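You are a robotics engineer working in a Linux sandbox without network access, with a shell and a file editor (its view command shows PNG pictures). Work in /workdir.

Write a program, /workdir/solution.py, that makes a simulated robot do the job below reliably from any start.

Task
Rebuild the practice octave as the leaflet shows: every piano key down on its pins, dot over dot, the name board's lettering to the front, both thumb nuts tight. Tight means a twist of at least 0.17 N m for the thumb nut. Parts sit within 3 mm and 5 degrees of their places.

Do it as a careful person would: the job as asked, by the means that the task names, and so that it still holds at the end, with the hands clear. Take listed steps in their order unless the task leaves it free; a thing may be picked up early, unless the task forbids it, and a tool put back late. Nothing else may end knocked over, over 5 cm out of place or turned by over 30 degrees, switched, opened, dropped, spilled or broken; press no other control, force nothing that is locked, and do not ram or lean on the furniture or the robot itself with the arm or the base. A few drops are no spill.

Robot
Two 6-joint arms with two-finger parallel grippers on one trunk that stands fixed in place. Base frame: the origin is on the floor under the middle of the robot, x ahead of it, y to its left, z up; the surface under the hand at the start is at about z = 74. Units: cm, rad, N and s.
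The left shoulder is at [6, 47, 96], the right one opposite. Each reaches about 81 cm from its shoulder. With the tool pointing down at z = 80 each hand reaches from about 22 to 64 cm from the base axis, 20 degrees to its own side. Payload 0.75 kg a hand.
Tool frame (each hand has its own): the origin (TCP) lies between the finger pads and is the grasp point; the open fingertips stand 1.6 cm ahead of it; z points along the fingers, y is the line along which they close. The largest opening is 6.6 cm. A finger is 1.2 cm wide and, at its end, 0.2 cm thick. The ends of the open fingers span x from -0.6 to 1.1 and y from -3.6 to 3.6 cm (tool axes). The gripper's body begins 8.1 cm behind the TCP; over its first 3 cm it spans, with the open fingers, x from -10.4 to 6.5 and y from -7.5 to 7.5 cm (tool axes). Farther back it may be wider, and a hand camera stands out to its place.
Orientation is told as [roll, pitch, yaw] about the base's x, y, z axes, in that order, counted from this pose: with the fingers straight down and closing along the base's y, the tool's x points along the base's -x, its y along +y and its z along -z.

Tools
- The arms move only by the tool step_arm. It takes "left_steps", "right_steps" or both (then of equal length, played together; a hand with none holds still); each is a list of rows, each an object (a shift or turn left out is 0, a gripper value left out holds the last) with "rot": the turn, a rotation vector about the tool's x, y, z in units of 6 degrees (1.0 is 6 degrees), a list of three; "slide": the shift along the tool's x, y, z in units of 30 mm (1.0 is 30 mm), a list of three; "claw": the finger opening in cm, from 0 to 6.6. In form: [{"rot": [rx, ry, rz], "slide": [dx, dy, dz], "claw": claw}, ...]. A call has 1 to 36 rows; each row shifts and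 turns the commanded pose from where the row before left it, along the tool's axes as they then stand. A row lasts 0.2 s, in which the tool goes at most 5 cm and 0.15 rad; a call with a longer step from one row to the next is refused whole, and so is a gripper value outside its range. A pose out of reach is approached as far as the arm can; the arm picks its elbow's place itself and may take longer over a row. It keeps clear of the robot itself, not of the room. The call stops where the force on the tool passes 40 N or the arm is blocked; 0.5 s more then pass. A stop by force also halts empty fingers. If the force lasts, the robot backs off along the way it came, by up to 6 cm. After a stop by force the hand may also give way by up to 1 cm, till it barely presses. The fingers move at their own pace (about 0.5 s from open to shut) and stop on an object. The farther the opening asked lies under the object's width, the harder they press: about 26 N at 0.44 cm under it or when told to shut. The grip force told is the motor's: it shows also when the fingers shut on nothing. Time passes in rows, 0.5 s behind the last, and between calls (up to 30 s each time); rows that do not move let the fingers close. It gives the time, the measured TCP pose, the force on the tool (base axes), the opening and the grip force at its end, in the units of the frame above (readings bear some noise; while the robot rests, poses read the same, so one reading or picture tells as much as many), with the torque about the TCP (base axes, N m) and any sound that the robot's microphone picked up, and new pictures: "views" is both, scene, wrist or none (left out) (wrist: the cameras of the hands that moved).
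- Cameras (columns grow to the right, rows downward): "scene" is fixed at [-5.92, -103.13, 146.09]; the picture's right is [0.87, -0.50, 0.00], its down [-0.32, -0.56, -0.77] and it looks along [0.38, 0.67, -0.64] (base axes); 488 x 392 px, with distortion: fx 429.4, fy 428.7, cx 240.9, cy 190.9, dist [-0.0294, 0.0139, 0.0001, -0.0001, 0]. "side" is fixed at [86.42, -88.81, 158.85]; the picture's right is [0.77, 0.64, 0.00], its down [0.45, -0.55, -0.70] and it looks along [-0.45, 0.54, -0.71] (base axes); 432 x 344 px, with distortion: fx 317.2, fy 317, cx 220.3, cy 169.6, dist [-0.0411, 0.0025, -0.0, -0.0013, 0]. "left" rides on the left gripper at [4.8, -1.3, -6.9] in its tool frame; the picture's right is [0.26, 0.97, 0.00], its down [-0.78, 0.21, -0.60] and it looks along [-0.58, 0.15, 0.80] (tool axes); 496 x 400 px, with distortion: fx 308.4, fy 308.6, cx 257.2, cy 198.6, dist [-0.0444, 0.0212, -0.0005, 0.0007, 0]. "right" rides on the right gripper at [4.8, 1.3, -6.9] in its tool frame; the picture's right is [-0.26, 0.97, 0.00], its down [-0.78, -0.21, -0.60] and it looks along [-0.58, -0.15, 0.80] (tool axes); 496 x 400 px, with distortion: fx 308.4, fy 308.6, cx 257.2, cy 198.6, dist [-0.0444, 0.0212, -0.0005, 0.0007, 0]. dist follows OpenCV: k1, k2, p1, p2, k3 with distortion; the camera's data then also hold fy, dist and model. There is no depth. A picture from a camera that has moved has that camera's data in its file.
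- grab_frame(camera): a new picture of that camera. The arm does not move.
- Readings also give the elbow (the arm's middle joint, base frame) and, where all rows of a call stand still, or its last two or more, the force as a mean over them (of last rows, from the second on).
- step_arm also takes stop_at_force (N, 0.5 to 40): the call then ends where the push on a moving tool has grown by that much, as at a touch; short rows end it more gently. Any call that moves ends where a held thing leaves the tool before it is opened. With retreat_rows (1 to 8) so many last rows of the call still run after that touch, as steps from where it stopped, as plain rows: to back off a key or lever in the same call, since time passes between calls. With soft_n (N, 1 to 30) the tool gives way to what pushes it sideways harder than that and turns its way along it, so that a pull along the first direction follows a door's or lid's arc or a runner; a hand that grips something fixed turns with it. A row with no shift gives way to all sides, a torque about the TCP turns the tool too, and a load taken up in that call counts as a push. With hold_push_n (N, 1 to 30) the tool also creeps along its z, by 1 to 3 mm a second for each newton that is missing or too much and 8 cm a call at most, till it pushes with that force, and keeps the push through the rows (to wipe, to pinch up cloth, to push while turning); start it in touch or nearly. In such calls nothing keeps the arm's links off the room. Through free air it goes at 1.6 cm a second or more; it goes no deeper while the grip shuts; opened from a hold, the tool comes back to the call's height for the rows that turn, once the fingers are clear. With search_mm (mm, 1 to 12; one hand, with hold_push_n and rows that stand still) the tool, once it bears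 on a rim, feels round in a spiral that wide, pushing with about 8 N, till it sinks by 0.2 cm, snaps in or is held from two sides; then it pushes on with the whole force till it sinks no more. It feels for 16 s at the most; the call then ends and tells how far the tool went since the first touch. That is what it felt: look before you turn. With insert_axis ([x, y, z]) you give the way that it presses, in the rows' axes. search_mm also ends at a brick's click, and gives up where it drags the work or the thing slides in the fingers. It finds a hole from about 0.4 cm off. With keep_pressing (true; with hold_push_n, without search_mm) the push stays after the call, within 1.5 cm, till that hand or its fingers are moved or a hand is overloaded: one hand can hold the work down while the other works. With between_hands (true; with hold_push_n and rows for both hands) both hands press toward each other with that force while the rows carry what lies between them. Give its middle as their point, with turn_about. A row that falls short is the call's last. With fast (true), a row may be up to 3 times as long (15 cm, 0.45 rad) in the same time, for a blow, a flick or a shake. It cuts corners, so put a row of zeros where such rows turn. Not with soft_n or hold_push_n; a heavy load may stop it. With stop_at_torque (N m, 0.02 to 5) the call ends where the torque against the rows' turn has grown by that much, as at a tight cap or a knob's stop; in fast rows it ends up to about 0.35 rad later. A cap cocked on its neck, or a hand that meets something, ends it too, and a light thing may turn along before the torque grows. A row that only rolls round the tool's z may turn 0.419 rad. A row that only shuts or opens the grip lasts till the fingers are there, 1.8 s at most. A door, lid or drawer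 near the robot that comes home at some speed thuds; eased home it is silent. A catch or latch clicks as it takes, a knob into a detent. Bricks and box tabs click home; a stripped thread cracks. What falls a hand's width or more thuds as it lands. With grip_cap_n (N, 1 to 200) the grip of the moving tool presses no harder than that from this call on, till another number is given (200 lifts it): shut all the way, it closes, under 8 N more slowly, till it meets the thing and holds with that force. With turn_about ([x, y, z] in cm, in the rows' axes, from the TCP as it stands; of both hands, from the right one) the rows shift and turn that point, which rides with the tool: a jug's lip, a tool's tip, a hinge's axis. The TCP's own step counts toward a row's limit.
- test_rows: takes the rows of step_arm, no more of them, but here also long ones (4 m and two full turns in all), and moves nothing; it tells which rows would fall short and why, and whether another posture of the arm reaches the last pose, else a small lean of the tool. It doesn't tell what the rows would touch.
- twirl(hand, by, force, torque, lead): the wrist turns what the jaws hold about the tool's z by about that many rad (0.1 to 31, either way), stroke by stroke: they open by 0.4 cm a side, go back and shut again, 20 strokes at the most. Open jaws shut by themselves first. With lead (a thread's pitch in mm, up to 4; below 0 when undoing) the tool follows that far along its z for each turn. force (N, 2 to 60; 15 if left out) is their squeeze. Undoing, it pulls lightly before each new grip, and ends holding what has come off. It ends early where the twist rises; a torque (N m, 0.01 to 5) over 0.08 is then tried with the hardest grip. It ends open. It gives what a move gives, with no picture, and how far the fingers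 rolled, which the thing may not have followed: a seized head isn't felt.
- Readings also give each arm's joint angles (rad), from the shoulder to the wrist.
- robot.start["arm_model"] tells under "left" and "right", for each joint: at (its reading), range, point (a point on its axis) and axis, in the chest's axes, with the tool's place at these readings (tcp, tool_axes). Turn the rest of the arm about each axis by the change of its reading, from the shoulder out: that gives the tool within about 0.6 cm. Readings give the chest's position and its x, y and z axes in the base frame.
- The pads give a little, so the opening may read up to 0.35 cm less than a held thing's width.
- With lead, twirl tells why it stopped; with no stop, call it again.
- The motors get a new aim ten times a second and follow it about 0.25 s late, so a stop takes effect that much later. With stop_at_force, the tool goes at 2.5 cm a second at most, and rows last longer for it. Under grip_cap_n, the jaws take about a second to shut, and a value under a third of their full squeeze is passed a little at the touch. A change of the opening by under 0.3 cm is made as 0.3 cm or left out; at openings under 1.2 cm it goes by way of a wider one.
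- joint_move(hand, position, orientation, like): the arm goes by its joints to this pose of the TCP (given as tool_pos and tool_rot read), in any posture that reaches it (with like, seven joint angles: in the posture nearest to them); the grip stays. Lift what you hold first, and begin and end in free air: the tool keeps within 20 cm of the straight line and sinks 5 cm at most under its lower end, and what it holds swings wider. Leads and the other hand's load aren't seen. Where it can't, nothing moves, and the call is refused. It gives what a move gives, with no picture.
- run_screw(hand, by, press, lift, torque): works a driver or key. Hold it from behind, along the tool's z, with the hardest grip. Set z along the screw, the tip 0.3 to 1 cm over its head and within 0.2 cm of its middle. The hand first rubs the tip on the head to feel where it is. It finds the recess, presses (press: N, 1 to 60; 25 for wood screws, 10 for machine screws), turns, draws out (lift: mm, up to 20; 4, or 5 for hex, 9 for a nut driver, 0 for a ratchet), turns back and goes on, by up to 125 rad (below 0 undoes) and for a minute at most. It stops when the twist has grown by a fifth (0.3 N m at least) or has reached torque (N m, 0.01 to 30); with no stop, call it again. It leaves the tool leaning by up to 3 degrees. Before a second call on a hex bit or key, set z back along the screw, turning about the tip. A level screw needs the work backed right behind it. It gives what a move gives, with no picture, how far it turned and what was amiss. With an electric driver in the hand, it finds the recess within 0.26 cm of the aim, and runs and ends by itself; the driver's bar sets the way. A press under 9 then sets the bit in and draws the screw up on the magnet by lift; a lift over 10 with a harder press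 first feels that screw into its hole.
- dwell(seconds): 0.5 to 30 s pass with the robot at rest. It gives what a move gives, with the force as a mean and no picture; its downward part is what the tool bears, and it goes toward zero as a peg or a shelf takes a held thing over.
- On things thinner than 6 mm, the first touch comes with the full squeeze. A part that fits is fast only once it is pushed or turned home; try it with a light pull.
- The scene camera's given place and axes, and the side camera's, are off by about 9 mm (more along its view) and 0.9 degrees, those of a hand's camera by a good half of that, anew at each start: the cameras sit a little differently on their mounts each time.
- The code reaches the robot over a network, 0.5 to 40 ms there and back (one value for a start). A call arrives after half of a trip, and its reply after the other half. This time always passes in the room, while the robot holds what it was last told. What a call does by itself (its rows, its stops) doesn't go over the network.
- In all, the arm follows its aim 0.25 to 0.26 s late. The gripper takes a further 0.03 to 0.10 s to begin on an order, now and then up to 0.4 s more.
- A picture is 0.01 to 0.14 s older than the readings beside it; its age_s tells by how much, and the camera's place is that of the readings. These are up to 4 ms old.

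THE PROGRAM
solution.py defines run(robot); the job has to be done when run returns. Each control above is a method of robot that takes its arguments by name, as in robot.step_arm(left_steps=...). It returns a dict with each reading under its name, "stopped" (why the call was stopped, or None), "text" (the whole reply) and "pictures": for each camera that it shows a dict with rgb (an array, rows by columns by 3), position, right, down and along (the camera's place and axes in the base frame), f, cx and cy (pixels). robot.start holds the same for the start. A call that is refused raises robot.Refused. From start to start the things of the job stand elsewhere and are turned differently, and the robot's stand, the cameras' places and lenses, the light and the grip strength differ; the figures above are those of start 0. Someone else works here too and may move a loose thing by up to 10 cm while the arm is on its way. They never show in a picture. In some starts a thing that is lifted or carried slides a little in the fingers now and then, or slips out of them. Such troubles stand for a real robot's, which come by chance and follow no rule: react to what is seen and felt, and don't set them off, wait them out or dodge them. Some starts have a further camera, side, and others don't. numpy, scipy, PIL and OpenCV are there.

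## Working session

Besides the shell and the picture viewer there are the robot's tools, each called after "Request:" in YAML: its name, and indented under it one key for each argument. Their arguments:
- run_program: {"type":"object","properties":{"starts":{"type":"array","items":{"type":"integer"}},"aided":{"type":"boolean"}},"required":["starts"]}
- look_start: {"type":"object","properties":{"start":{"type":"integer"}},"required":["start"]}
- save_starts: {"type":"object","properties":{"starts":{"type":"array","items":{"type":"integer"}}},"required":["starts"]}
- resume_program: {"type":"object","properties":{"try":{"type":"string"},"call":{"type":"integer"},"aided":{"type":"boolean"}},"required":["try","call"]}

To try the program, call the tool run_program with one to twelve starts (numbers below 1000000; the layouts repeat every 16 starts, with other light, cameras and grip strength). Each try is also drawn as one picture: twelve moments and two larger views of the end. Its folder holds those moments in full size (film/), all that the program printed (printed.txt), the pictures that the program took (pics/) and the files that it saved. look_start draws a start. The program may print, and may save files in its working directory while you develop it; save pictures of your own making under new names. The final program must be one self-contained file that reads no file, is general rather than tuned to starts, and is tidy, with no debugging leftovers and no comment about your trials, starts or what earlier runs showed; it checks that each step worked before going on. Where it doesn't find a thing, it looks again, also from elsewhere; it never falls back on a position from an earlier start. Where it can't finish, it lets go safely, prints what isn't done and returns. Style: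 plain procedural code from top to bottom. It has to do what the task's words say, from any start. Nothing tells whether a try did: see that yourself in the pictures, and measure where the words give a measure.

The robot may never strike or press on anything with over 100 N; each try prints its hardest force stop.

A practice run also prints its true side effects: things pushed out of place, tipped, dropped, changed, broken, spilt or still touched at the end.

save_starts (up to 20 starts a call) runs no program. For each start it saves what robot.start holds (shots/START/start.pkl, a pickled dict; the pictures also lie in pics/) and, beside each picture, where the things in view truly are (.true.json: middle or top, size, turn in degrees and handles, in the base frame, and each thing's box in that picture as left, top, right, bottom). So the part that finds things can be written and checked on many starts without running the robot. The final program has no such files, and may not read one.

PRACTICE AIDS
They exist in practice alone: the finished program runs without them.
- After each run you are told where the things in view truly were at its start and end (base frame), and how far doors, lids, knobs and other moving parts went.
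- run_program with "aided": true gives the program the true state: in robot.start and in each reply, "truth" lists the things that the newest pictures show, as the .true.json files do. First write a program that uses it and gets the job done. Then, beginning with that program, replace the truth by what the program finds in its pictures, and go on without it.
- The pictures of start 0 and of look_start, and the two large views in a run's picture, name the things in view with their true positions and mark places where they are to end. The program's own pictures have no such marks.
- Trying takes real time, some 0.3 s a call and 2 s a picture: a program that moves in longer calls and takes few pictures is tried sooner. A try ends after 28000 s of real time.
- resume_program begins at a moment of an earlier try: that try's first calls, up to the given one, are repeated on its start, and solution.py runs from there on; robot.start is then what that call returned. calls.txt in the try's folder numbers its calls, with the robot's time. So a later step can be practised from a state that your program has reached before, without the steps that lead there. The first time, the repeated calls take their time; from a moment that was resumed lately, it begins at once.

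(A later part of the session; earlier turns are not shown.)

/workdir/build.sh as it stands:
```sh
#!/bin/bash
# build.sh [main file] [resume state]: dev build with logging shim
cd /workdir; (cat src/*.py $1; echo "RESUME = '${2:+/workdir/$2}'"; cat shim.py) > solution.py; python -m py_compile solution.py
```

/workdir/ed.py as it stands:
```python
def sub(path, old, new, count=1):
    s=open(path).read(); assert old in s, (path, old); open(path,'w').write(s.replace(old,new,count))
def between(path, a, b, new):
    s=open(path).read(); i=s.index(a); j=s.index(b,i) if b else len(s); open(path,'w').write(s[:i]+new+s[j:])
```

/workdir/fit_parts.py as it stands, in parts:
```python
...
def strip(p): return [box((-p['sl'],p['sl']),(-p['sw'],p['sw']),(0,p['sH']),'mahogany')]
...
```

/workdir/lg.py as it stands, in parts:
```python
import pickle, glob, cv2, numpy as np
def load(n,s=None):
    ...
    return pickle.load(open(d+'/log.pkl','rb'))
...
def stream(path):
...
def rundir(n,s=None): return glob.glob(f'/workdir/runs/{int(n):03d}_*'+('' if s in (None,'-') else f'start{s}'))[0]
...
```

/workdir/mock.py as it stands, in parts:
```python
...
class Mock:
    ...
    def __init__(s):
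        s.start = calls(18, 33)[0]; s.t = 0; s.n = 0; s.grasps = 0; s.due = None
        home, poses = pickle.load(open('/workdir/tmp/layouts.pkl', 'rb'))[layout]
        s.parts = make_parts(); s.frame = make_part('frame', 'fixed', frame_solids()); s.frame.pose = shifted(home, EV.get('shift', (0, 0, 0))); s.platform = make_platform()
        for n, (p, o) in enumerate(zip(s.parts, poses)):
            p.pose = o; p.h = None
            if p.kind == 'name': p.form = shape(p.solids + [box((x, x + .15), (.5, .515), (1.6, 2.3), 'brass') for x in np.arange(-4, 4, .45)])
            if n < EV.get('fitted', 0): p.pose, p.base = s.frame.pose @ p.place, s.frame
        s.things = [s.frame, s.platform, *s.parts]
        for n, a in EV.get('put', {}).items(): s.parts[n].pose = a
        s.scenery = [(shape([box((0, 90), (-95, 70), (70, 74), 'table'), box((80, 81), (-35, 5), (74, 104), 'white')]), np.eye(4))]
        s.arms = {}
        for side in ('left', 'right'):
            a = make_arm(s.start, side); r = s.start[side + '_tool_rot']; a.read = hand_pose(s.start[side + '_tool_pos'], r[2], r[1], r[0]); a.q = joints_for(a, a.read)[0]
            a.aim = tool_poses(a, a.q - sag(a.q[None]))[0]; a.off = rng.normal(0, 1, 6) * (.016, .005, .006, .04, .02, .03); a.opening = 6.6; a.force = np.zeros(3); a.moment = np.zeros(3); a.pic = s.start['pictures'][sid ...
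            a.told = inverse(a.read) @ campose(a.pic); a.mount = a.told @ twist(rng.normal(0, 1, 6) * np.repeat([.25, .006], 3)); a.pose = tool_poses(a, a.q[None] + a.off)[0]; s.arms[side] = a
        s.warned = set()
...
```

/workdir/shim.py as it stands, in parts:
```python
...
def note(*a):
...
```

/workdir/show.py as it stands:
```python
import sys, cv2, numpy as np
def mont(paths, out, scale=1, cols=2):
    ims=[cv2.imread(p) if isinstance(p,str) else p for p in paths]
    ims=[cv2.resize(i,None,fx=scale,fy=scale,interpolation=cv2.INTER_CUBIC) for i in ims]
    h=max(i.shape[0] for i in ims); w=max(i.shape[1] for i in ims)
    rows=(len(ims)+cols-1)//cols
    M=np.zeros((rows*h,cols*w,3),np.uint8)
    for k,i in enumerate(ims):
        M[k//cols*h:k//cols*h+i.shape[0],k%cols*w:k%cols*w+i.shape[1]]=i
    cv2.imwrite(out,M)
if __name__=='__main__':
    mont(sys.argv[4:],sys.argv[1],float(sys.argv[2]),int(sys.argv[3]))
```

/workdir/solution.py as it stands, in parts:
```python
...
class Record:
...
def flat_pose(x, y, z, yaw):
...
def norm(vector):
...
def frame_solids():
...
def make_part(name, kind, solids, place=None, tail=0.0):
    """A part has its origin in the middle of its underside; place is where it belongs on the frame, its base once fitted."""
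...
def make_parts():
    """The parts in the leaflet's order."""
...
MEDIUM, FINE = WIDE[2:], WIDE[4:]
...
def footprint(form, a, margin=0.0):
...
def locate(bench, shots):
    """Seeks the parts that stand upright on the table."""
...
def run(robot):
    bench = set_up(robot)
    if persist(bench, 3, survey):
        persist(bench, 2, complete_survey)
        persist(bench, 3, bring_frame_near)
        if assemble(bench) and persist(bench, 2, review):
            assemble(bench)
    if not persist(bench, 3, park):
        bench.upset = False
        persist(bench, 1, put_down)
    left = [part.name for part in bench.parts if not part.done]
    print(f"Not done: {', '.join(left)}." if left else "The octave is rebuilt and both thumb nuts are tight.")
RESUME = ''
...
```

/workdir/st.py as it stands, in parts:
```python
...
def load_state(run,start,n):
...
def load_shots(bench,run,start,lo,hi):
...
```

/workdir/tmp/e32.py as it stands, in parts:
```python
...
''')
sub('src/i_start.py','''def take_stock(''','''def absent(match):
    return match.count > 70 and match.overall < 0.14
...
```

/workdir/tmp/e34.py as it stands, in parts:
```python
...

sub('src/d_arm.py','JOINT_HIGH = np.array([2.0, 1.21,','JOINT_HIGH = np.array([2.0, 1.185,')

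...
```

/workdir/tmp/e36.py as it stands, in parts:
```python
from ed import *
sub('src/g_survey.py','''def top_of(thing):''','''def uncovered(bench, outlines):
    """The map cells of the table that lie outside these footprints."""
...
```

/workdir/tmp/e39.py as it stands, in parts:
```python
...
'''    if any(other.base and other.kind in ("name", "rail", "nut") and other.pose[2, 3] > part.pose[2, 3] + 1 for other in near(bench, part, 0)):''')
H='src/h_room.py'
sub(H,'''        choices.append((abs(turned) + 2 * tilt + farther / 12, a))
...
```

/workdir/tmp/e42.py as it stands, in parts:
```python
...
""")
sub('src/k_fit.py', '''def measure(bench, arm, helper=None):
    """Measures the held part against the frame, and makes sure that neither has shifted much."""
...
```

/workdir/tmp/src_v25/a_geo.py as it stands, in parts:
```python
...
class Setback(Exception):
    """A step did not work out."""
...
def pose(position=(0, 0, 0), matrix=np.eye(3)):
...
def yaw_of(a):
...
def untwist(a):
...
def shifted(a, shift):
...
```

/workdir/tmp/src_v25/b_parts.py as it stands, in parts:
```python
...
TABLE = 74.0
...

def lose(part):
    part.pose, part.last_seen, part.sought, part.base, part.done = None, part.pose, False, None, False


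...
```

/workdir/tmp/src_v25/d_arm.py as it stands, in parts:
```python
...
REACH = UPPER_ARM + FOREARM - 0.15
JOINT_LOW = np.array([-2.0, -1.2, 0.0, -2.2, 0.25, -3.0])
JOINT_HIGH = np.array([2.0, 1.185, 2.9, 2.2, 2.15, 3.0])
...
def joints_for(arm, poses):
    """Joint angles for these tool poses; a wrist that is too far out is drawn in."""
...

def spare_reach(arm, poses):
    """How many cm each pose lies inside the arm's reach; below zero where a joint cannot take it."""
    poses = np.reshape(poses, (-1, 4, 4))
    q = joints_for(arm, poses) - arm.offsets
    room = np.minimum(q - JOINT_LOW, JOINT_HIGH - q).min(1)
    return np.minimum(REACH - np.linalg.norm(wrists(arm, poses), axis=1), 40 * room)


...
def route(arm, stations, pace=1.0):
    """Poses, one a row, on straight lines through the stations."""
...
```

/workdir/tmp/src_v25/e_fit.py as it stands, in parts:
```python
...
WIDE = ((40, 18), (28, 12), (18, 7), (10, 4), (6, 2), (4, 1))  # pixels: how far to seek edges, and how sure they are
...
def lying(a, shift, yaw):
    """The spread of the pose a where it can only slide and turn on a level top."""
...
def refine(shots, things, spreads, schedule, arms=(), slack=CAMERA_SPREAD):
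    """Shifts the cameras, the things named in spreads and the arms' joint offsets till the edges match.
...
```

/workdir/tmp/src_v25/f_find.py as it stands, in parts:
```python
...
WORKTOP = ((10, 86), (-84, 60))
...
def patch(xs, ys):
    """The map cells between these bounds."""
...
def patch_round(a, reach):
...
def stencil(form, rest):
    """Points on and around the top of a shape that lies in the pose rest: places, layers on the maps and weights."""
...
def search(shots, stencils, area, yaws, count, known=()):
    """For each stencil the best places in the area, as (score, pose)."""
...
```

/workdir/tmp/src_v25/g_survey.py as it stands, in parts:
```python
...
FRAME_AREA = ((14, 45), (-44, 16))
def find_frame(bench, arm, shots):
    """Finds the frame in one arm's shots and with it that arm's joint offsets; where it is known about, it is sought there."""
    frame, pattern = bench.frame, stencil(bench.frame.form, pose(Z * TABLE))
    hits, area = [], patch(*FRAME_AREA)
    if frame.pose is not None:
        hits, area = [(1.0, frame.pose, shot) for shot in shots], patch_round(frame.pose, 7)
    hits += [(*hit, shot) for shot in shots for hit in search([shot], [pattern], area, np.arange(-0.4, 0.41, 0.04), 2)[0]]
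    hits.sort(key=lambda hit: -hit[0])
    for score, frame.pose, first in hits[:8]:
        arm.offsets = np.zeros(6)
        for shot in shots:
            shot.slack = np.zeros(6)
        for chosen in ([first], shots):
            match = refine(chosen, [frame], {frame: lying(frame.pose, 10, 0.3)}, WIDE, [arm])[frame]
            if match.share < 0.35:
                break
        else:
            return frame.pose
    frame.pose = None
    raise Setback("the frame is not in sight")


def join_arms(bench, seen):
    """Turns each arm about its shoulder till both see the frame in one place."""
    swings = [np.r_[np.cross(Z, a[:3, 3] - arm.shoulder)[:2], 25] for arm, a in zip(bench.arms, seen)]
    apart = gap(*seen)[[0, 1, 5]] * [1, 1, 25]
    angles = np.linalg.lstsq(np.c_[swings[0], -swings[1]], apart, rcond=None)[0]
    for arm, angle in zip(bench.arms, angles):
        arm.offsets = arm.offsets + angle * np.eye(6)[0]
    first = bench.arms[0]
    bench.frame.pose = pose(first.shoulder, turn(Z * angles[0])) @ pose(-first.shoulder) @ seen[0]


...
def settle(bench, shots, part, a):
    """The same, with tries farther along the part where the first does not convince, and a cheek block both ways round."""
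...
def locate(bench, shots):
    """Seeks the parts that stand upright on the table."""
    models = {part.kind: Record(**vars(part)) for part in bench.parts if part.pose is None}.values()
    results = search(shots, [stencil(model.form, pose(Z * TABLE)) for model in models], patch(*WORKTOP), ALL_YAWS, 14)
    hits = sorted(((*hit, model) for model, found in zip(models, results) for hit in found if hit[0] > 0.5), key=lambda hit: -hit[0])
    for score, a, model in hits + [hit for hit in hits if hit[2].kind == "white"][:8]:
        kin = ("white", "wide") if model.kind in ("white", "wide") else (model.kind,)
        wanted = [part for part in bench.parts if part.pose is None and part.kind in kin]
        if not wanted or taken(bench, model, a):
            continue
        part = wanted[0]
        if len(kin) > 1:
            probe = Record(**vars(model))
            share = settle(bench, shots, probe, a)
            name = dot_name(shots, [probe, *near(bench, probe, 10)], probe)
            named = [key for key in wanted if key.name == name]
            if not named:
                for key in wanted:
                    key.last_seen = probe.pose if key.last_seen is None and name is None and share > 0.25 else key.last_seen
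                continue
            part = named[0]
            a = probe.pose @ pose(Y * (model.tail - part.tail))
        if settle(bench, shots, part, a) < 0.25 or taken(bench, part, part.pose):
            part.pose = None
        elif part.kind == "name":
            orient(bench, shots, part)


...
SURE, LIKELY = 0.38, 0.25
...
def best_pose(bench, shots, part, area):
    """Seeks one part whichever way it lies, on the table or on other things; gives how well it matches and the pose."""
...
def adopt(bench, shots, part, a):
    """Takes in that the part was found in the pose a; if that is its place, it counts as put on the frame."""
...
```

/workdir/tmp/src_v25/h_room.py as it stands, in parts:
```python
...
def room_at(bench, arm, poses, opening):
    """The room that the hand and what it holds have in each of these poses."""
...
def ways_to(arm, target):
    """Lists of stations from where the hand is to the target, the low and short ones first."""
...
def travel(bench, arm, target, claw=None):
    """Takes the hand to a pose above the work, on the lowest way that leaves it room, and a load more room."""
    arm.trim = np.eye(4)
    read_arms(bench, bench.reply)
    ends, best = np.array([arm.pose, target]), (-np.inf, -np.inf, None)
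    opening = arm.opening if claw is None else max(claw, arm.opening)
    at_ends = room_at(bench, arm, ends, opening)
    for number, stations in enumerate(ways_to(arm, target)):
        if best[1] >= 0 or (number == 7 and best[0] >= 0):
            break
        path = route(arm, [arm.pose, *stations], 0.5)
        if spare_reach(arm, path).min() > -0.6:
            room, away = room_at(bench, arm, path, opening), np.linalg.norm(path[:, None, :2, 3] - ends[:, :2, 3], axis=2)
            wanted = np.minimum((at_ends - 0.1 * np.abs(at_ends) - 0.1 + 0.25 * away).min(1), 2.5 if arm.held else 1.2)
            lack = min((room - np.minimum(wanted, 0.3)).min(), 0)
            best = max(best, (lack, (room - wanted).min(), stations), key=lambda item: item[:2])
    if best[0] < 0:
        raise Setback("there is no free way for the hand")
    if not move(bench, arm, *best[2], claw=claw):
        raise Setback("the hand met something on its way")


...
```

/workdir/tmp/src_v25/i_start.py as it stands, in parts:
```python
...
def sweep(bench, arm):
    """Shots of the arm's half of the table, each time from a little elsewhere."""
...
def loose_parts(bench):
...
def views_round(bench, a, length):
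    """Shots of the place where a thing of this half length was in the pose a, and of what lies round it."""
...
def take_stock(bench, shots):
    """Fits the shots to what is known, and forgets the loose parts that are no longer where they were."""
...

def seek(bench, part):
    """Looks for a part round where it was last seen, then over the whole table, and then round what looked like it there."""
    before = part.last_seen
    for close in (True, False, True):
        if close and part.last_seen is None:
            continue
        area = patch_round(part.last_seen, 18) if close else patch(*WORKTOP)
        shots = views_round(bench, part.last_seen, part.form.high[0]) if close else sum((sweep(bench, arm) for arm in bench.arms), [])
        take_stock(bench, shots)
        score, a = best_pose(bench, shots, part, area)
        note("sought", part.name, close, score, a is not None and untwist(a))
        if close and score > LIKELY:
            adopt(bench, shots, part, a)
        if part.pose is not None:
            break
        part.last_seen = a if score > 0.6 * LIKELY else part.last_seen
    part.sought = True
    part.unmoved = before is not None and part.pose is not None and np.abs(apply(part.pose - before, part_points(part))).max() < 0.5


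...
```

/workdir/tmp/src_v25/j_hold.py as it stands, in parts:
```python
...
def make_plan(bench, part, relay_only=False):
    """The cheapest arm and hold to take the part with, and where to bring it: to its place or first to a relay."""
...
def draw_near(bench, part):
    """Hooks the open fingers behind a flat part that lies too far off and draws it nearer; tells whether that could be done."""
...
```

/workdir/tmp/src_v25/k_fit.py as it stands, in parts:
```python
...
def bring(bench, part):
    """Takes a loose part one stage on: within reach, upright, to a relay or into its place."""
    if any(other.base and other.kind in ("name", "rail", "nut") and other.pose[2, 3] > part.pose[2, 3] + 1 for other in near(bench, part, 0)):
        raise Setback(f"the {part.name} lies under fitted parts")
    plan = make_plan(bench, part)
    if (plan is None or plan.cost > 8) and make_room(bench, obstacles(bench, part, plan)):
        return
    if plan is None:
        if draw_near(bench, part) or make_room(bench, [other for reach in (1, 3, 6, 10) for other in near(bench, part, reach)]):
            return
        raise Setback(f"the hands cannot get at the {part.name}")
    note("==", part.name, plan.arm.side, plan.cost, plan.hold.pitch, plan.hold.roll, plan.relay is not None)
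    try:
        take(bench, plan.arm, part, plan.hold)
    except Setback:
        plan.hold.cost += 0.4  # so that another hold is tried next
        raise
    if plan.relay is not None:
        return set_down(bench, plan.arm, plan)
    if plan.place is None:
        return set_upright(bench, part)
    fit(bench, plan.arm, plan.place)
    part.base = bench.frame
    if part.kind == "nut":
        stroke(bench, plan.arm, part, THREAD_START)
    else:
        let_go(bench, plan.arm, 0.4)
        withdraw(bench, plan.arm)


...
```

```bash
cd /workdir; cat > tmp/t21.py <<'EOF'
from st import *
import dev
bench=load_state(27,93,635)
p=bench.parts[17]; print(p.pose[:3,3],yaw_of(p.pose),[(q.name,q.pose[:2,3].round(1)) for q in loose_parts(bench)])
def tr(bench,arm,target,claw=None):
    print('now',arm.pose[:3,3],joints_for(arm,arm.pose),'target',target[:3,3],joints_for(arm,target),spare_reach(arm,target),arm.offsets)
    for n,stations in enumerate(ways_to(arm,target)):
        if n>6: break
        path=route(arm,[arm.pose,*stations],.5); s=spare_reach(arm,path); k=s.argmin()
        print(n,len(path),s.min().round(2),k,path[k][:3,3],joints_for(arm,path[k]),room_at(bench,arm,path,6.6).min())
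    raise SystemExit
dev.travel=tr; dev.make_way=lambda *a:None
print(make_plan(bench,p))
draw_near(bench,p)
EOF
python - < tmp/t21.py; grep -h "draw near" runs/0*/notes.txt | uniq | cut -c1-120 | tail -20
```

```text
[ 74.63  -41.009  74.   ] 1.561046896516787 [('rail', array([ 74.6, -41. ])), ('thumb nut', array([ 66.9, -22.9])), ('thumb nut', array([ 64.3, -29.3]))]
None
draw near rail right [-10.173  -4.185   0.   ] [1.251] 0.30103209204186787
now [25.931 -1.967 94.543] [[ 1.324  0.415  1.441 -0.463  1.205  1.472]] target [ 73.985 -41.003  80.951] [[ 0.114  0.928  1.138 -0.312  0.292  0.386]] [-0.787] [ 0.005  0.     0.003 -0.04   0.062 -0.031]
0 36 -1.5 32 [ 69.98  -37.75   82.084] [[ 0.185  0.798  1.342 -0.518  0.274  0.642]] 3.0
1 37 -0.79 36 [ 73.985 -41.003  80.951] [[ 0.114  0.928  1.138 -0.312  0.292  0.386]] 3.0
2 39 -0.79 38 [ 73.985 -41.003  80.951] [[ 0.114  0.928  1.138 -0.312  0.292  0.386]] 3.0
3 41 -0.79 40 [ 73.985 -41.003  80.951] [[ 0.114  0.928  1.138 -0.312  0.292  0.386]] 3.0
4 43 -0.79 42 [ 73.985 -41.003  80.951] [[ 0.114  0.928  1.138 -0.312  0.292  0.386]] 3.0
5 47 -0.79 46 [ 73.985 -41.003  80.951] [[ 0.114  0.928  1.138 -0.312  0.292  0.386]] 3.0
6 55 -0.79 54 [ 73.985 -41.003  80.951] [[ 0.114  0.928  1.138 -0.312  0.292  0.386]] 3.0
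[618 t=1142] draw near rail right 0.7 9 [1.953] 0.46
[299 t=694] draw near name board right 1 [17.143] -2.88
[799 t=1460] draw near rail right 6 [0.557] 0.43
[805 t=1474] draw near rail right 7 [0.303] 0.43
[812 t=1485] draw near rail right 7 [1.549] 0.3
[474 t=867] draw near cheek block left [-6.    -0.072  0.   ] [-8.191] -0.89
[499 t=923] draw near cheek block left [-7.032  7.11   0.   ] [-8.185] -0.89
[500 t=926] draw near cheek block left [-7.032  7.11   0.   ] [-8.185] -0.89
[635 t=1159] draw near rail right [-10.173  -4.185   0.   ] [1.251] 0.3
[552 t=1000] draw near name board left [-1.     0.001  0.   ] [4.627] -1.73
```

```bash
cd /workdir; cat > tmp/e44.py <<'EOF'
from ed import *
sub('src/d_arm.py', 'JOINT_LOW = np.array([-2.0, -1.2, 0.0, -2.2, 0.25, -3.0])', 'JOINT_LOW = np.array([-2.0, -1.2, 0.0, -2.2, 0.0, -3.0])')
sub('src/d_arm.py', '''def spare_reach(arm, poses):
    """How many cm each pose lies inside the arm's reach; below zero where a joint cannot take it."""''', '''def spare_reach(arm, poses, bend=0.25):
    """How many cm each pose lies inside the arm's reach; below zero where a joint cannot take it or the wrist is bent less."""''')
sub('src/d_arm.py', 'room = np.minimum(q - JOINT_LOW, JOINT_HIGH - q).min(1)', 'room = np.minimum(q - JOINT_LOW - bend * np.eye(6)[4], JOINT_HIGH - q).min(1)')
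sub('src/h_room.py', '''        if spare_reach(arm, path).min() > -0.6:
''', '''        if spare_reach(arm, path, 0.13).min() > -0.6:
''')
between('src/g_survey.py', '    frame, pattern = bench.frame, stencil(bench.frame.form, pose(Z * TABLE))', 'def join_arms', '''    frame, offsets, pattern = bench.frame, arm.offsets, stencil(bench.frame.form, pose(Z * TABLE))
    hits, area = [], patch(*FRAME_AREA)
    if frame.pose is not None:
        hits, area = [(1.0, frame.pose, shot) for shot in shots], patch_round(frame.pose, 7)
    hits += [(*hit, shot) for shot in shots for hit in search([shot], [pattern], area, np.arange(-0.4, 0.41, 0.04), 2)[0]]
    hits.sort(key=lambda hit: -hit[0])
    for aside, (score, a, first) in itertools.product((0, KEY_PITCH, -KEY_PITCH), hits[:8]):
        frame.pose, arm.offsets = shifted(a, Y * aside), offsets
        for shot in shots:
            shot.slack = np.zeros(6)
        for chosen in ([first], shots):
            match = refine(chosen, [frame], {frame: lying(frame.pose, 10, 0.3)}, WIDE, [arm])[frame]
            if match.share < 0.35:
                break
        else:
            return frame.pose
    frame.pose, arm.offsets = None, np.zeros(6)
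    raise Setback("the frame is not in sight")


''')
sub('src/g_survey.py', '''    """Seeks the parts that stand upright on the table."""''', '''    """Seeks the parts that stand upright on the table; a poor match counts only where there is no good one."""''')
sub('src/g_survey.py', '''    for score, a, model in hits + [hit for hit in hits if hit[2].kind == "white"][:8]:''', '''    for least, (score, a, model) in itertools.product((0.4, 0.25), hits):''')
sub('src/g_survey.py', "if settle(bench, shots, part, a) < 0.25 or", "if settle(bench, shots, part, a) < least or")
between('src/i_start.py', 'def seek(bench, part):', '    part.sought = True', '''def seek(bench, part):
    """Looks for a part round where it was last seen, then over the whole table, and then round what looked like it there."""
    before, finds = part.last_seen, []
    for close, enough in ((True, SURE), (False, np.inf), (True, LIKELY)):
        if not close or part.last_seen is not None:
            area = patch_round(part.last_seen, 18) if close else patch(*WORKTOP)
            shots = views_round(bench, part.last_seen, part.form.high[0]) if close else sum((sweep(bench, arm) for arm in bench.arms), [])
            take_stock(bench, shots)
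            score, a = best_pose(bench, shots, part, area)
            note("sought", part.name, close, score, a is not None and untwist(a))
            finds += [(score, shots, a)] * close
            part.last_seen = a if score > 0.6 * LIKELY else part.last_seen
        for score, shots, a in sorted(finds, key=lambda find: -find[0]):
            if score > enough and part.pose is None:
                adopt(bench, shots, part, a)
        if part.pose is not None:
            break
''')
sub('src/k_fit.py', '''            return
        raise Setback(f"the hands cannot get at the {part.name}")''', '''            return
        lose(part)
        raise Setback(f"the hands cannot get at the {part.name}")''')
EOF
python - < tmp/e44.py; grep -n "2\.35\|PITCH" src/b_parts.py; grep -n "def lose" -A8 src/*.py; grep -n "JOINT_LOW" src/*.py
```

```text
13:WHITE_YS = (3.5 - np.arange(8)) * 2.35
14:BLACK_YS = (7.285, 4.465, 0.335, -2.35, -5.037)
src/b_parts.py:120:def lose(part):
src/b_parts.py-121-    part.pose, part.last_seen, part.sought, part.base, part.done = None, part.pose, False, None, False
src/b_parts.py-122-
src/b_parts.py-123-
src/b_parts.py-124-@functools.lru_cache(4000)
src/b_parts.py-125-def section(part, along):
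src/b_parts.py-126-    """The middle, the width and the height of a part at a place along it."""
src/b_parts.py-127-    corners = part.form.corners
src/b_parts.py-128-    corners = corners[(corners[..., 0].min(1) < along) & (corners[..., 0].max(1) > along)]
src/d_arm.py:7:JOINT_LOW = np.array([-2.0, -1.2, 0.0, -2.2, 0.0, -3.0])
src/d_arm.py:46:    room = np.minimum(q - JOINT_LOW - bend * np.eye(6)[4], JOINT_HIGH - q).min(1)
```

```bash
cd /workdir; cat > tmp/e45.py <<'EOF'
from ed import *
sub('src/b_parts.py', 'WHITE_YS = (3.5 - np.arange(8)) * 2.35', 'KEY_PITCH = 2.35\nWHITE_YS = (3.5 - np.arange(8)) * KEY_PITCH')
between('src/i_start.py', 'def seek(bench, part):', '    part.sought = True', '''def seek(bench, part):
    """Looks for a part round where it was last seen, then over the whole table, and then round what looked like it there."""
    before, finds = part.last_seen, []
    for close, enough in ((True, SURE), (False, np.inf), (True, LIKELY)):
        if close and part.last_seen is None:
            continue
        area = patch_round(part.last_seen, 18) if close else patch(*WORKTOP)
        shots = views_round(bench, part.last_seen, part.form.high[0]) if close else sum((sweep(bench, arm) for arm in bench.arms), [])
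        take_stock(bench, shots)
        score, a = best_pose(bench, shots, part, area)
        note("sought", part.name, close, score, a is not None and untwist(a))
        finds += [Record(score=score, shots=shots, pose=a)] * close
        for find in sorted(finds, key=lambda find: -find.score):
            if find.score > enough and part.pose is None:
                adopt(bench, find.shots, part, find.pose)
        if part.pose is not None:
            break
        part.last_seen = a if score > 0.6 * LIKELY else part.last_seen
''')
EOF
python - < tmp/e45.py; ./build.sh main.py; python chk.py solution.py | grep -v _L
cat > t_survey.py <<'EOF'
# replays locate on the survey shots of real runs: python t_survey.py "[(run,start),..]"
from st import *
import dev, lg, re, time
LAY=pickle.load(open('tmp/layouts.pkl','rb'))
def check(parts,L):
    out=[]
    for k,p in enumerate(parts):
        if p.pose is None: out.append(f'{p.name}:None'); continue
        same=[a for q,a in zip(parts,LAY[L][1]) if q.name==p.name]
        d=min(norm((a-p.pose)[:2,3])+(0 if p.kind=='nut' else 10*abs(np.sin((yaw_of(a)-yaw_of(p.pose))/(1 if p.kind in('strip','rail') else 2)))) for a in same)
        if d>1.6: out.append(f'{p.name}:{d:.1f}')
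    return out
for run,start in eval(sys.argv[1]):
    cps=sorted(int(re.search(r'state_(\d+)',f).group(1)) for f in glob.glob(lg.rundir(run,start)+'/state_*'))
    n=[c for c in cps if c>=36][0]; bench=load_state(run,start,n); old=check(bench.parts,start%16)
    shots=[s for s in load_shots(bench,run,start,n-38,n)]
    for p in bench.parts: p.pose=p.last_seen=None
    refine(shots,[bench.frame,bench.platform],{},MEDIUM); t=time.process_time()
    locate(bench,shots)
    print(run,start,'L',start%16,'was',old,'now',check(bench.parts,start%16),round(time.process_time()-t),'s',flush=True)
EOF
(OMP_NUM_THREADS=1 python t_survey.py "[(27,s) for s in (96,88,89,90,91,92,93,95)]+[(25,s) for s in (97,113,129,94)]" > tmp/sv1.txt 2>&1 &) ; OMP_NUM_THREADS=1 python t_survey.py "[(24,s) for s in range(80,88)]+[(22,s) for s in range(72,76)]" > tmp/sv2.txt 2>&1; sleep 20; cat tmp/sv1.txt tmp/sv2.txt
```

```text
unused ['_os', '_refine']
27 96 L 0 was ['name board:52.0'] now ['name board:10.1'] 12 s
27 88 L 8 was ['name board:10.2'] now ['name board:10.3'] 10 s
27 89 L 9 was [] now [] 12 s
27 90 L 10 was [] now [] 11 s
27 91 L 11 was [] now [] 10 s
27 92 L 12 was ['name board:10.1'] now ['green key:None', 'name board:10.1'] 21 s
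27 93 L 13 was [] now [] 12 s
27 95 L 15 was [] now [] 12 s
25 97 L 1 was [] now [] 12 s
25 113 L 1 was [] now [] 11 s
25 129 L 1 was [] now [] 12 s
25 94 L 14 was [] now [] 11 s
24 80 L 0 was ['green key:None', 'name board:10.0'] now ['green key:None', 'purple key:None', 'name board:10.1'] 17 s
24 81 L 1 was [] now [] 13 s
24 82 L 2 was ['name board:10.2'] now ['name board:10.3'] 12 s
24 83 L 3 was ['name board:10.2'] now ['name board:10.1'] 11 s
24 84 L 4 was [] now [] 10 s
24 85 L 5 was [] now [] 11 s
24 86 L 6 was [] now [] 9 s
24 87 L 7 was [] now [] 10 s
22 72 L 8 was ['name board:10.2'] now ['name board:10.2'] 13 s
22 73 L 9 was [] now [] 11 s
22 74 L 10 was [] now [] 13 s
22 75 L 11 was [] now [] 9 s
```

```bash
cd /workdir; cat > tmp/t26.py <<'EOF'
from st import *
import dev, sys
run,start=map(int,sys.argv[1:3])
bench=load_state(run,start,38); print([(p.name,p.pose[:2,3].round(1)) for p in bench.parts[:8] if p.pose is not None])
shots=load_shots(bench,run,start,0,38)
for p in bench.parts: p.pose=p.last_seen=None
refine(shots,[bench.frame,bench.platform],{},MEDIUM)
_s,_d=dev.settle,dev.dot_name
def s(bench,shots,part,a):
    r=_s(bench,shots,part,a)
    if part.kind in('white','wide'): print('  settle',part.name,part in bench.parts,a[:2,3].round(1),round(yaw_of(a),2),'->',part.pose[:2,3].round(1),round(r,2))
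    return r
def d(*a):
    r=_d(*a); print('     dot',r); return r
dev.settle,dev.dot_name=s,d
locate(bench,shots)
print([(p.name,p.last_seen is not None and p.last_seen[:2,3].round(1)) for p in bench.parts if p.pose is None])
EOF
python - 27 92 < tmp/t26.py | tail -n +1 | awk 'NR==1 || /dot None/ || !/dot/' | cut -c1-400 | tail -42
```

```text
  settle purple key False [ 34.8 -25.8] -0.0 -> [ 34.7 -25.8] 0.2
  settle red key True [ 34.7 -26.8] -0.0 -> [ 34.7 -26.8] 0.71
  settle purple key False [31.2 39. ] 0.08 -> [31.2 39. ] 0.26
  settle teal key True [31.3 38.4] 0.1 -> [31.2 38.6] 0.72
  settle purple key False [34.5 12.3] -0.0 -> [34.3 12.7] 0.29
     dot None
  settle purple key False [31.5 27.6] -0.08 -> [31.2 27.7] 0.42
  settle orange key True [31.2 27.2] -0.09 -> [31.2 27.2] 0.68
  settle pink key False [34.5 12. ] -0.04 -> [34.2 12.6] 0.28
     dot None
  settle pink key False [ 33.3 -38.1] 0.04 -> [ 33.1 -38.7] 0.17
  settle purple key False [36.  33.9] 0.04 -> [36.1 33.9] 0.17
     dot None
  settle purple key False [48.6 33.6] -3.08 -> [48.8 33.4] 0.04
     dot None
  settle purple key False [ 46.2 -47.7] -3.08 -> [ 46.1 -47.7] 0.07
     dot None
  settle purple key False [ 45.9 -37.5] -3.04 -> [ 46.  -37.8] 0.04
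     dot None
  settle pink key False [48.6 33.6] -3.08 -> [48.8 33.3] 0.05
     dot None
  settle pink key False [ 45.9 -37.2] -3.08 -> [ 46.4 -37.8] 0.07
     dot None
  settle purple key False [ 33.3 -37.8] 0.08 -> [ 33.1 -37.7] 0.32
  settle purple key False [34.5 12.3] -0.0 -> [34.3 12.7] 0.29
     dot None
  settle pink key False [34.5 12. ] -0.04 -> [34.2 12.6] 0.28
     dot None
  settle pink key False [ 33.3 -38.1] 0.04 -> [ 33.1 -38.7] 0.17
  settle purple key False [36.  33.9] 0.04 -> [36.1 33.9] 0.17
     dot None
  settle purple key False [48.6 33.6] -3.08 -> [48.8 33.4] 0.04
     dot None
  settle purple key False [ 46.2 -47.7] -3.08 -> [ 46.1 -47.7] 0.07
     dot None
  settle purple key False [ 45.9 -37.5] -3.04 -> [ 46.  -37.8] 0.04
     dot None
  settle pink key False [48.6 33.6] -3.08 -> [48.8 33.3] 0.05
     dot None
  settle pink key False [ 45.9 -37.2] -3.08 -> [ 46.4 -37.8] 0.07
     dot None
[('green key', array([34.3, 12.7]))]
```

```bash
cd /workdir; sed -n 120,200p mock.py; cat dev.py | head -20; grep -h -B1 -A3 "is not where it was" runs/02[2-7]_*/notes.txt | grep -E "sought.*True 0.[3-9]" | cut -c1-120 | head -20
```

```text
            if norm(slide) > 5 or norm(rot) > .15 or not 0 <= row.get('claw', 1) <= 6.6: raise s.Refused('row too long')
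            s.t += .2; a.aim = a.aim @ twist(np.r_[slide, rot]); q = joints_for(a, a.aim)[0]; q += sag(q[None])[0]
            if (q < JOINT_LOW - .1).any() or (q > JOINT_HIGH + .14).any(): s.say('joint limit', side, q)
            band = FRICTION + .63 * np.abs(sag(q[None])[0]) * (np.arange(6) == 1); before = a.pose
            a.q = np.clip(a.q, q - band, q + band); a.pose = tool_poses(a, a.q[None] + a.off)[0]; p = a.held; a.moment = np.zeros(3)
            if p is s.frame:
                p.pose = shifted(p.pose, (a.pose - before)[:3, 3] * [1, 1, 0])
            elif p:
                p.pose = a.pose @ a.grip; place = s.seat(p) if p.kind == 'nut' else None
                if place is not None:
                    p.h = np.clip((THREAD_START if p.h is None else p.h) - untwist(inverse(before) @ a.pose)[5] * .1 / 2 / np.pi, 0, THREAD_START)
                    if p.h == 0:
                        a.moment = Z * .35
                        if stop_at_torque: stopped = 'torque'; a.aim = tool_poses(a, a.q[None])[0]; break
            if 'claw' in row: s.claw(a, row['claw'])
            if s.due and s.due[1] is a and a.held and s.n >= s.due[0] and k >= len(rows) // 2:
                if s.due[2] is None: s.say('DROP', a.held.name, a.held.pose[:3, 3]); s.release(a, np.r_[(a.pose - before)[:3, 3] / 20, rng.normal(0, EV.get('spin', 1), 3)]); a.opening = 0.
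                else: s.say('SLIDE', a.held.name); a.grip = slid(a.grip, *s.due[2]); a.held.pose = a.pose @ a.grip
                s.due = None
            pts = apply(a.pose, hand_points(a.opening)); load = a.held and a.held is not s.frame and apply(a.held.pose, part_points(a.held))
            for t in s.things:
                if t is not a.held and (s.n, t.name) not in s.warned and (t.kind == 'fixed' or norm(t.pose[:3, 3] - a.pose[:3, 3]) < 32):
                    d = inside(t, pts).min(); dl = inside(t, load).min() if a.held and a.held is not s.frame and s.seat(a.held) is None else 0
                    if d < -.05 and t.kind == 'rail' and not t.base and a.opening > 6: t.pose = shifted(t.pose, (a.pose - before)[:3, 3] * [1, 1, 0]); continue
                    if t.kind in KEYS and t.base and a.held and a.held.kind == 'strip' or t.kind in KEYS and t.base and s.parts[15].base and norm(a.pose[:3, 3] - s.parts[15].pose[:3, 3]) < 5: continue
                    if min(d, dl) < -.2: s.warned.add((s.n, t.name)); s.say('hit', t.name, round(d, 2), round(dl, 2))
            if pts[:, 2].min() < TABLE - .15: s.say('hit table', pts[:, 2].min())
        return s.reply(stopped, [side] if views else [])
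robot = Mock()
for n, a in EV.get('fall', {}).items():
    p = robot.parts[n]; p.pose = a; p.base = None; fall(p, [t for t in robot.things if t is not p], np.r_[0, 0, 0, rng.normal(0, EV.get('spin', 1), 3)]); robot.say(p.name, 'lies at', p.pose[:3, 3], 'up', p.pose[2, :3])
if __name__ == '__main__':
    out = f'/workdir/runs/900_start{seed}'; os.system(f'rm -rf {out}; mkdir -p {out}'); os.chdir(out); t = time.time()
    G = runpy.run_path(sys.argv[4] if len(sys.argv) > 4 else '/workdir/solution.py'); G = G['run'].__globals__
    if EV.get('fitted'):
        make = G['make_parts']; cal = G['calibrate']
        def calibrate(bench):
            on = [p for p in robot.parts if p.base]; things = robot.things; robot.things = [t for t in things if t not in on]
            shots = cal(bench); robot.things = things
            for p in bench.parts[:EV['fitted']]: p.base, p.done, p.pose = bench.frame, True, bench.frame.pose @ p.place
            return shots
        G['calibrate'] = calibrate
    G['run'](robot)
    print('mock: placed', sum(p.base is not None for p in robot.parts), 'nuts', [p.h for p in robot.parts[-2:]], 'calls', robot.n, 'real', round(time.time() - t))
import sys,os,pickle,glob,time
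import __main__
for f in sorted(glob.glob('/workdir/src/*.py')): exec(compile(open(f).read(),f,'exec'))
from show import mont
from lg import load,bgr,survey_log
np.set_printoptions(precision=3,suppress=True,linewidth=170)
def campose(p): 
    return pose(p['position'],Rotation.from_matrix(np.array([p['right'],p['down'],p['along']]).T).as_matrix())
def overlay(pic,bodies,sought=None,scale=2,rot=True,masks=(),spacing=2.5,crop=None,up=np.array([0,0,-1.])):
    im=cv2.resize(bgr(pic,False),None,fx=scale,fy=scale,interpolation=cv2.INTER_CUBIC)
    s=find_edges(pic,bodies,range(len(bodies)) if sought is None else sought,3,up,spacing,masks)
    if len(s.flat):
        r,w=assign(s,np.zeros(len(s.flat)),1.0)
        c,rr=to_pixels(pic,s.flat)
        for a,b,ww in zip(c,rr,w): cv2.circle(im,(int((a+.5)*scale*16-8),int((b+.5)*scale*16-8)),10,(255,255,0) if ww>0.4 else (255,0,255),-1,cv2.LINE_AA,4)
    if crop: im=im[crop[1]*scale:crop[3]*scale,crop[0]*scale:crop[2]*scale]
    return cv2.rotate(im,cv2.ROTATE_180) if rot else im
Record.__module__='dev'

def shot_overlay(shot,things,scale=2,**k):
[842 t=1553] sought rail True 0.67 [ 67.841 -40.933  74.05    0.012   0.      1.563]
[678 t=1214] sought front strip True 0.46 [ 23.923 -16.123  75.783  -0.248  -0.247   1.476]
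[69 t=170] sought cheek block True 0.66 [71.921 13.438 74.047  0.006 -0.009 -1.83 ]
[76 t=176] sought red key True 0.37 [ 45.486 -43.257  75.053  -1.489   0.029  -0.04 ]
[552 t=1000] sought name board True 0.3 [19.212 25.322 74.071 -0.066 -0.054  1.572]
```

```bash
cd /workdir; cat > camp.py <<'EOF'
# mock campaign: python camp.py SEED0 N [step] ; random drops and one moved part; summary lines in tmp/camp.txt
import subprocess, shutil
from dev import *
LAY=pickle.load(open('/workdir/tmp/layouts.pkl','rb'))
s0,n=int(sys.argv[1]),int(sys.argv[2]); step=int(sys.argv[3]) if len(sys.argv)>3 else 1
for seed in range(s0,s0+n*step,step):
    if os.path.exists('tmp/stop'): break
    rng=np.random.default_rng(seed); L=seed%16; f,poses=LAY[L]; parts=make_parts(); frame=make_part('frame','fixed',frame_solids())
    ev={'drop':{int(g):int(rng.integers(1,7)) for g in rng.choice(np.r_[1:27,14:27],2)}}
    k=int(rng.choice(np.r_[0:20,13:20]))
    for _ in range(200):
        a=shifted(poses[k],np.r_[rng.uniform(-7,7,2),0])@flat_pose(0,0,0,rng.normal(0,.15)); o=footprint(parts[k].form,a,.8)
        r=min(np.hypot(a[0,3]-6,a[1,3]-y) for y in (47,-47))
        if r<max(70,min(np.hypot(poses[k][0,3]-6,poses[k][1,3]-y) for y in (47,-47))) and o[:,0,0].min()>19 and o[:,0,0].max()<78 and o[:,0,1].max()<55 and all(cv2.intersectConvexConvex(o,footprint(p.form,b))[0]<=0 for j,(p,b) in enumerate(zip(parts+[frame],list(poses)+[f])) if j!=k):
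            ev['put']={k:'flat_pose(%.2f,%.2f,74,%.3f)'%(*a[:2,3],yaw_of(a))}; break
    e=str(ev).replace("'flat","flat").replace(")'",")")
    shutil.copy('tmp/camp_sol.py',f'tmp/camp_{s0}.py')
    r=subprocess.run(['timeout','1500','python','mock.py',str(L),str(seed),e,f'/workdir/tmp/camp_{s0}.py'],capture_output=True,text=True,env={**os.environ,'OMP_NUM_THREADS':'1','OPENBLAS_NUM_THREADS':'1'})
    t=r.stdout+r.stderr; open(f'tmp/m{seed}.txt','w').write(e+'\n'+t); lines=t.strip().split('\n')
    ok='is rebuilt' in t and 'placed 20' in t
    print(seed,L,'ok  ' if ok else 'FAIL',lines[-1][-22:],'setbacks',t.count('Setback'),'' if ok else lines[-3:-1],file=open('tmp/camp.txt','a'))
    if ok and t.count('Setback')<5: shutil.rmtree(f'runs/900_start{seed}')
EOF
./build.sh main.py; cp solution.py tmp/camp_sol.py; rm -f tmp/camp.txt tmp/stop
nohup python camp.py 1005 40 1 > tmp/camp.log 2>&1 &
(for i in $(seq 1 60); do sleep 60; ps -eo pcpu,rss,args --sort=-pcpu | head -4 | cut -c1-110; done > tmp/ps.txt 2>&1 &) ; sleep 2; echo started
```

```text
started
```

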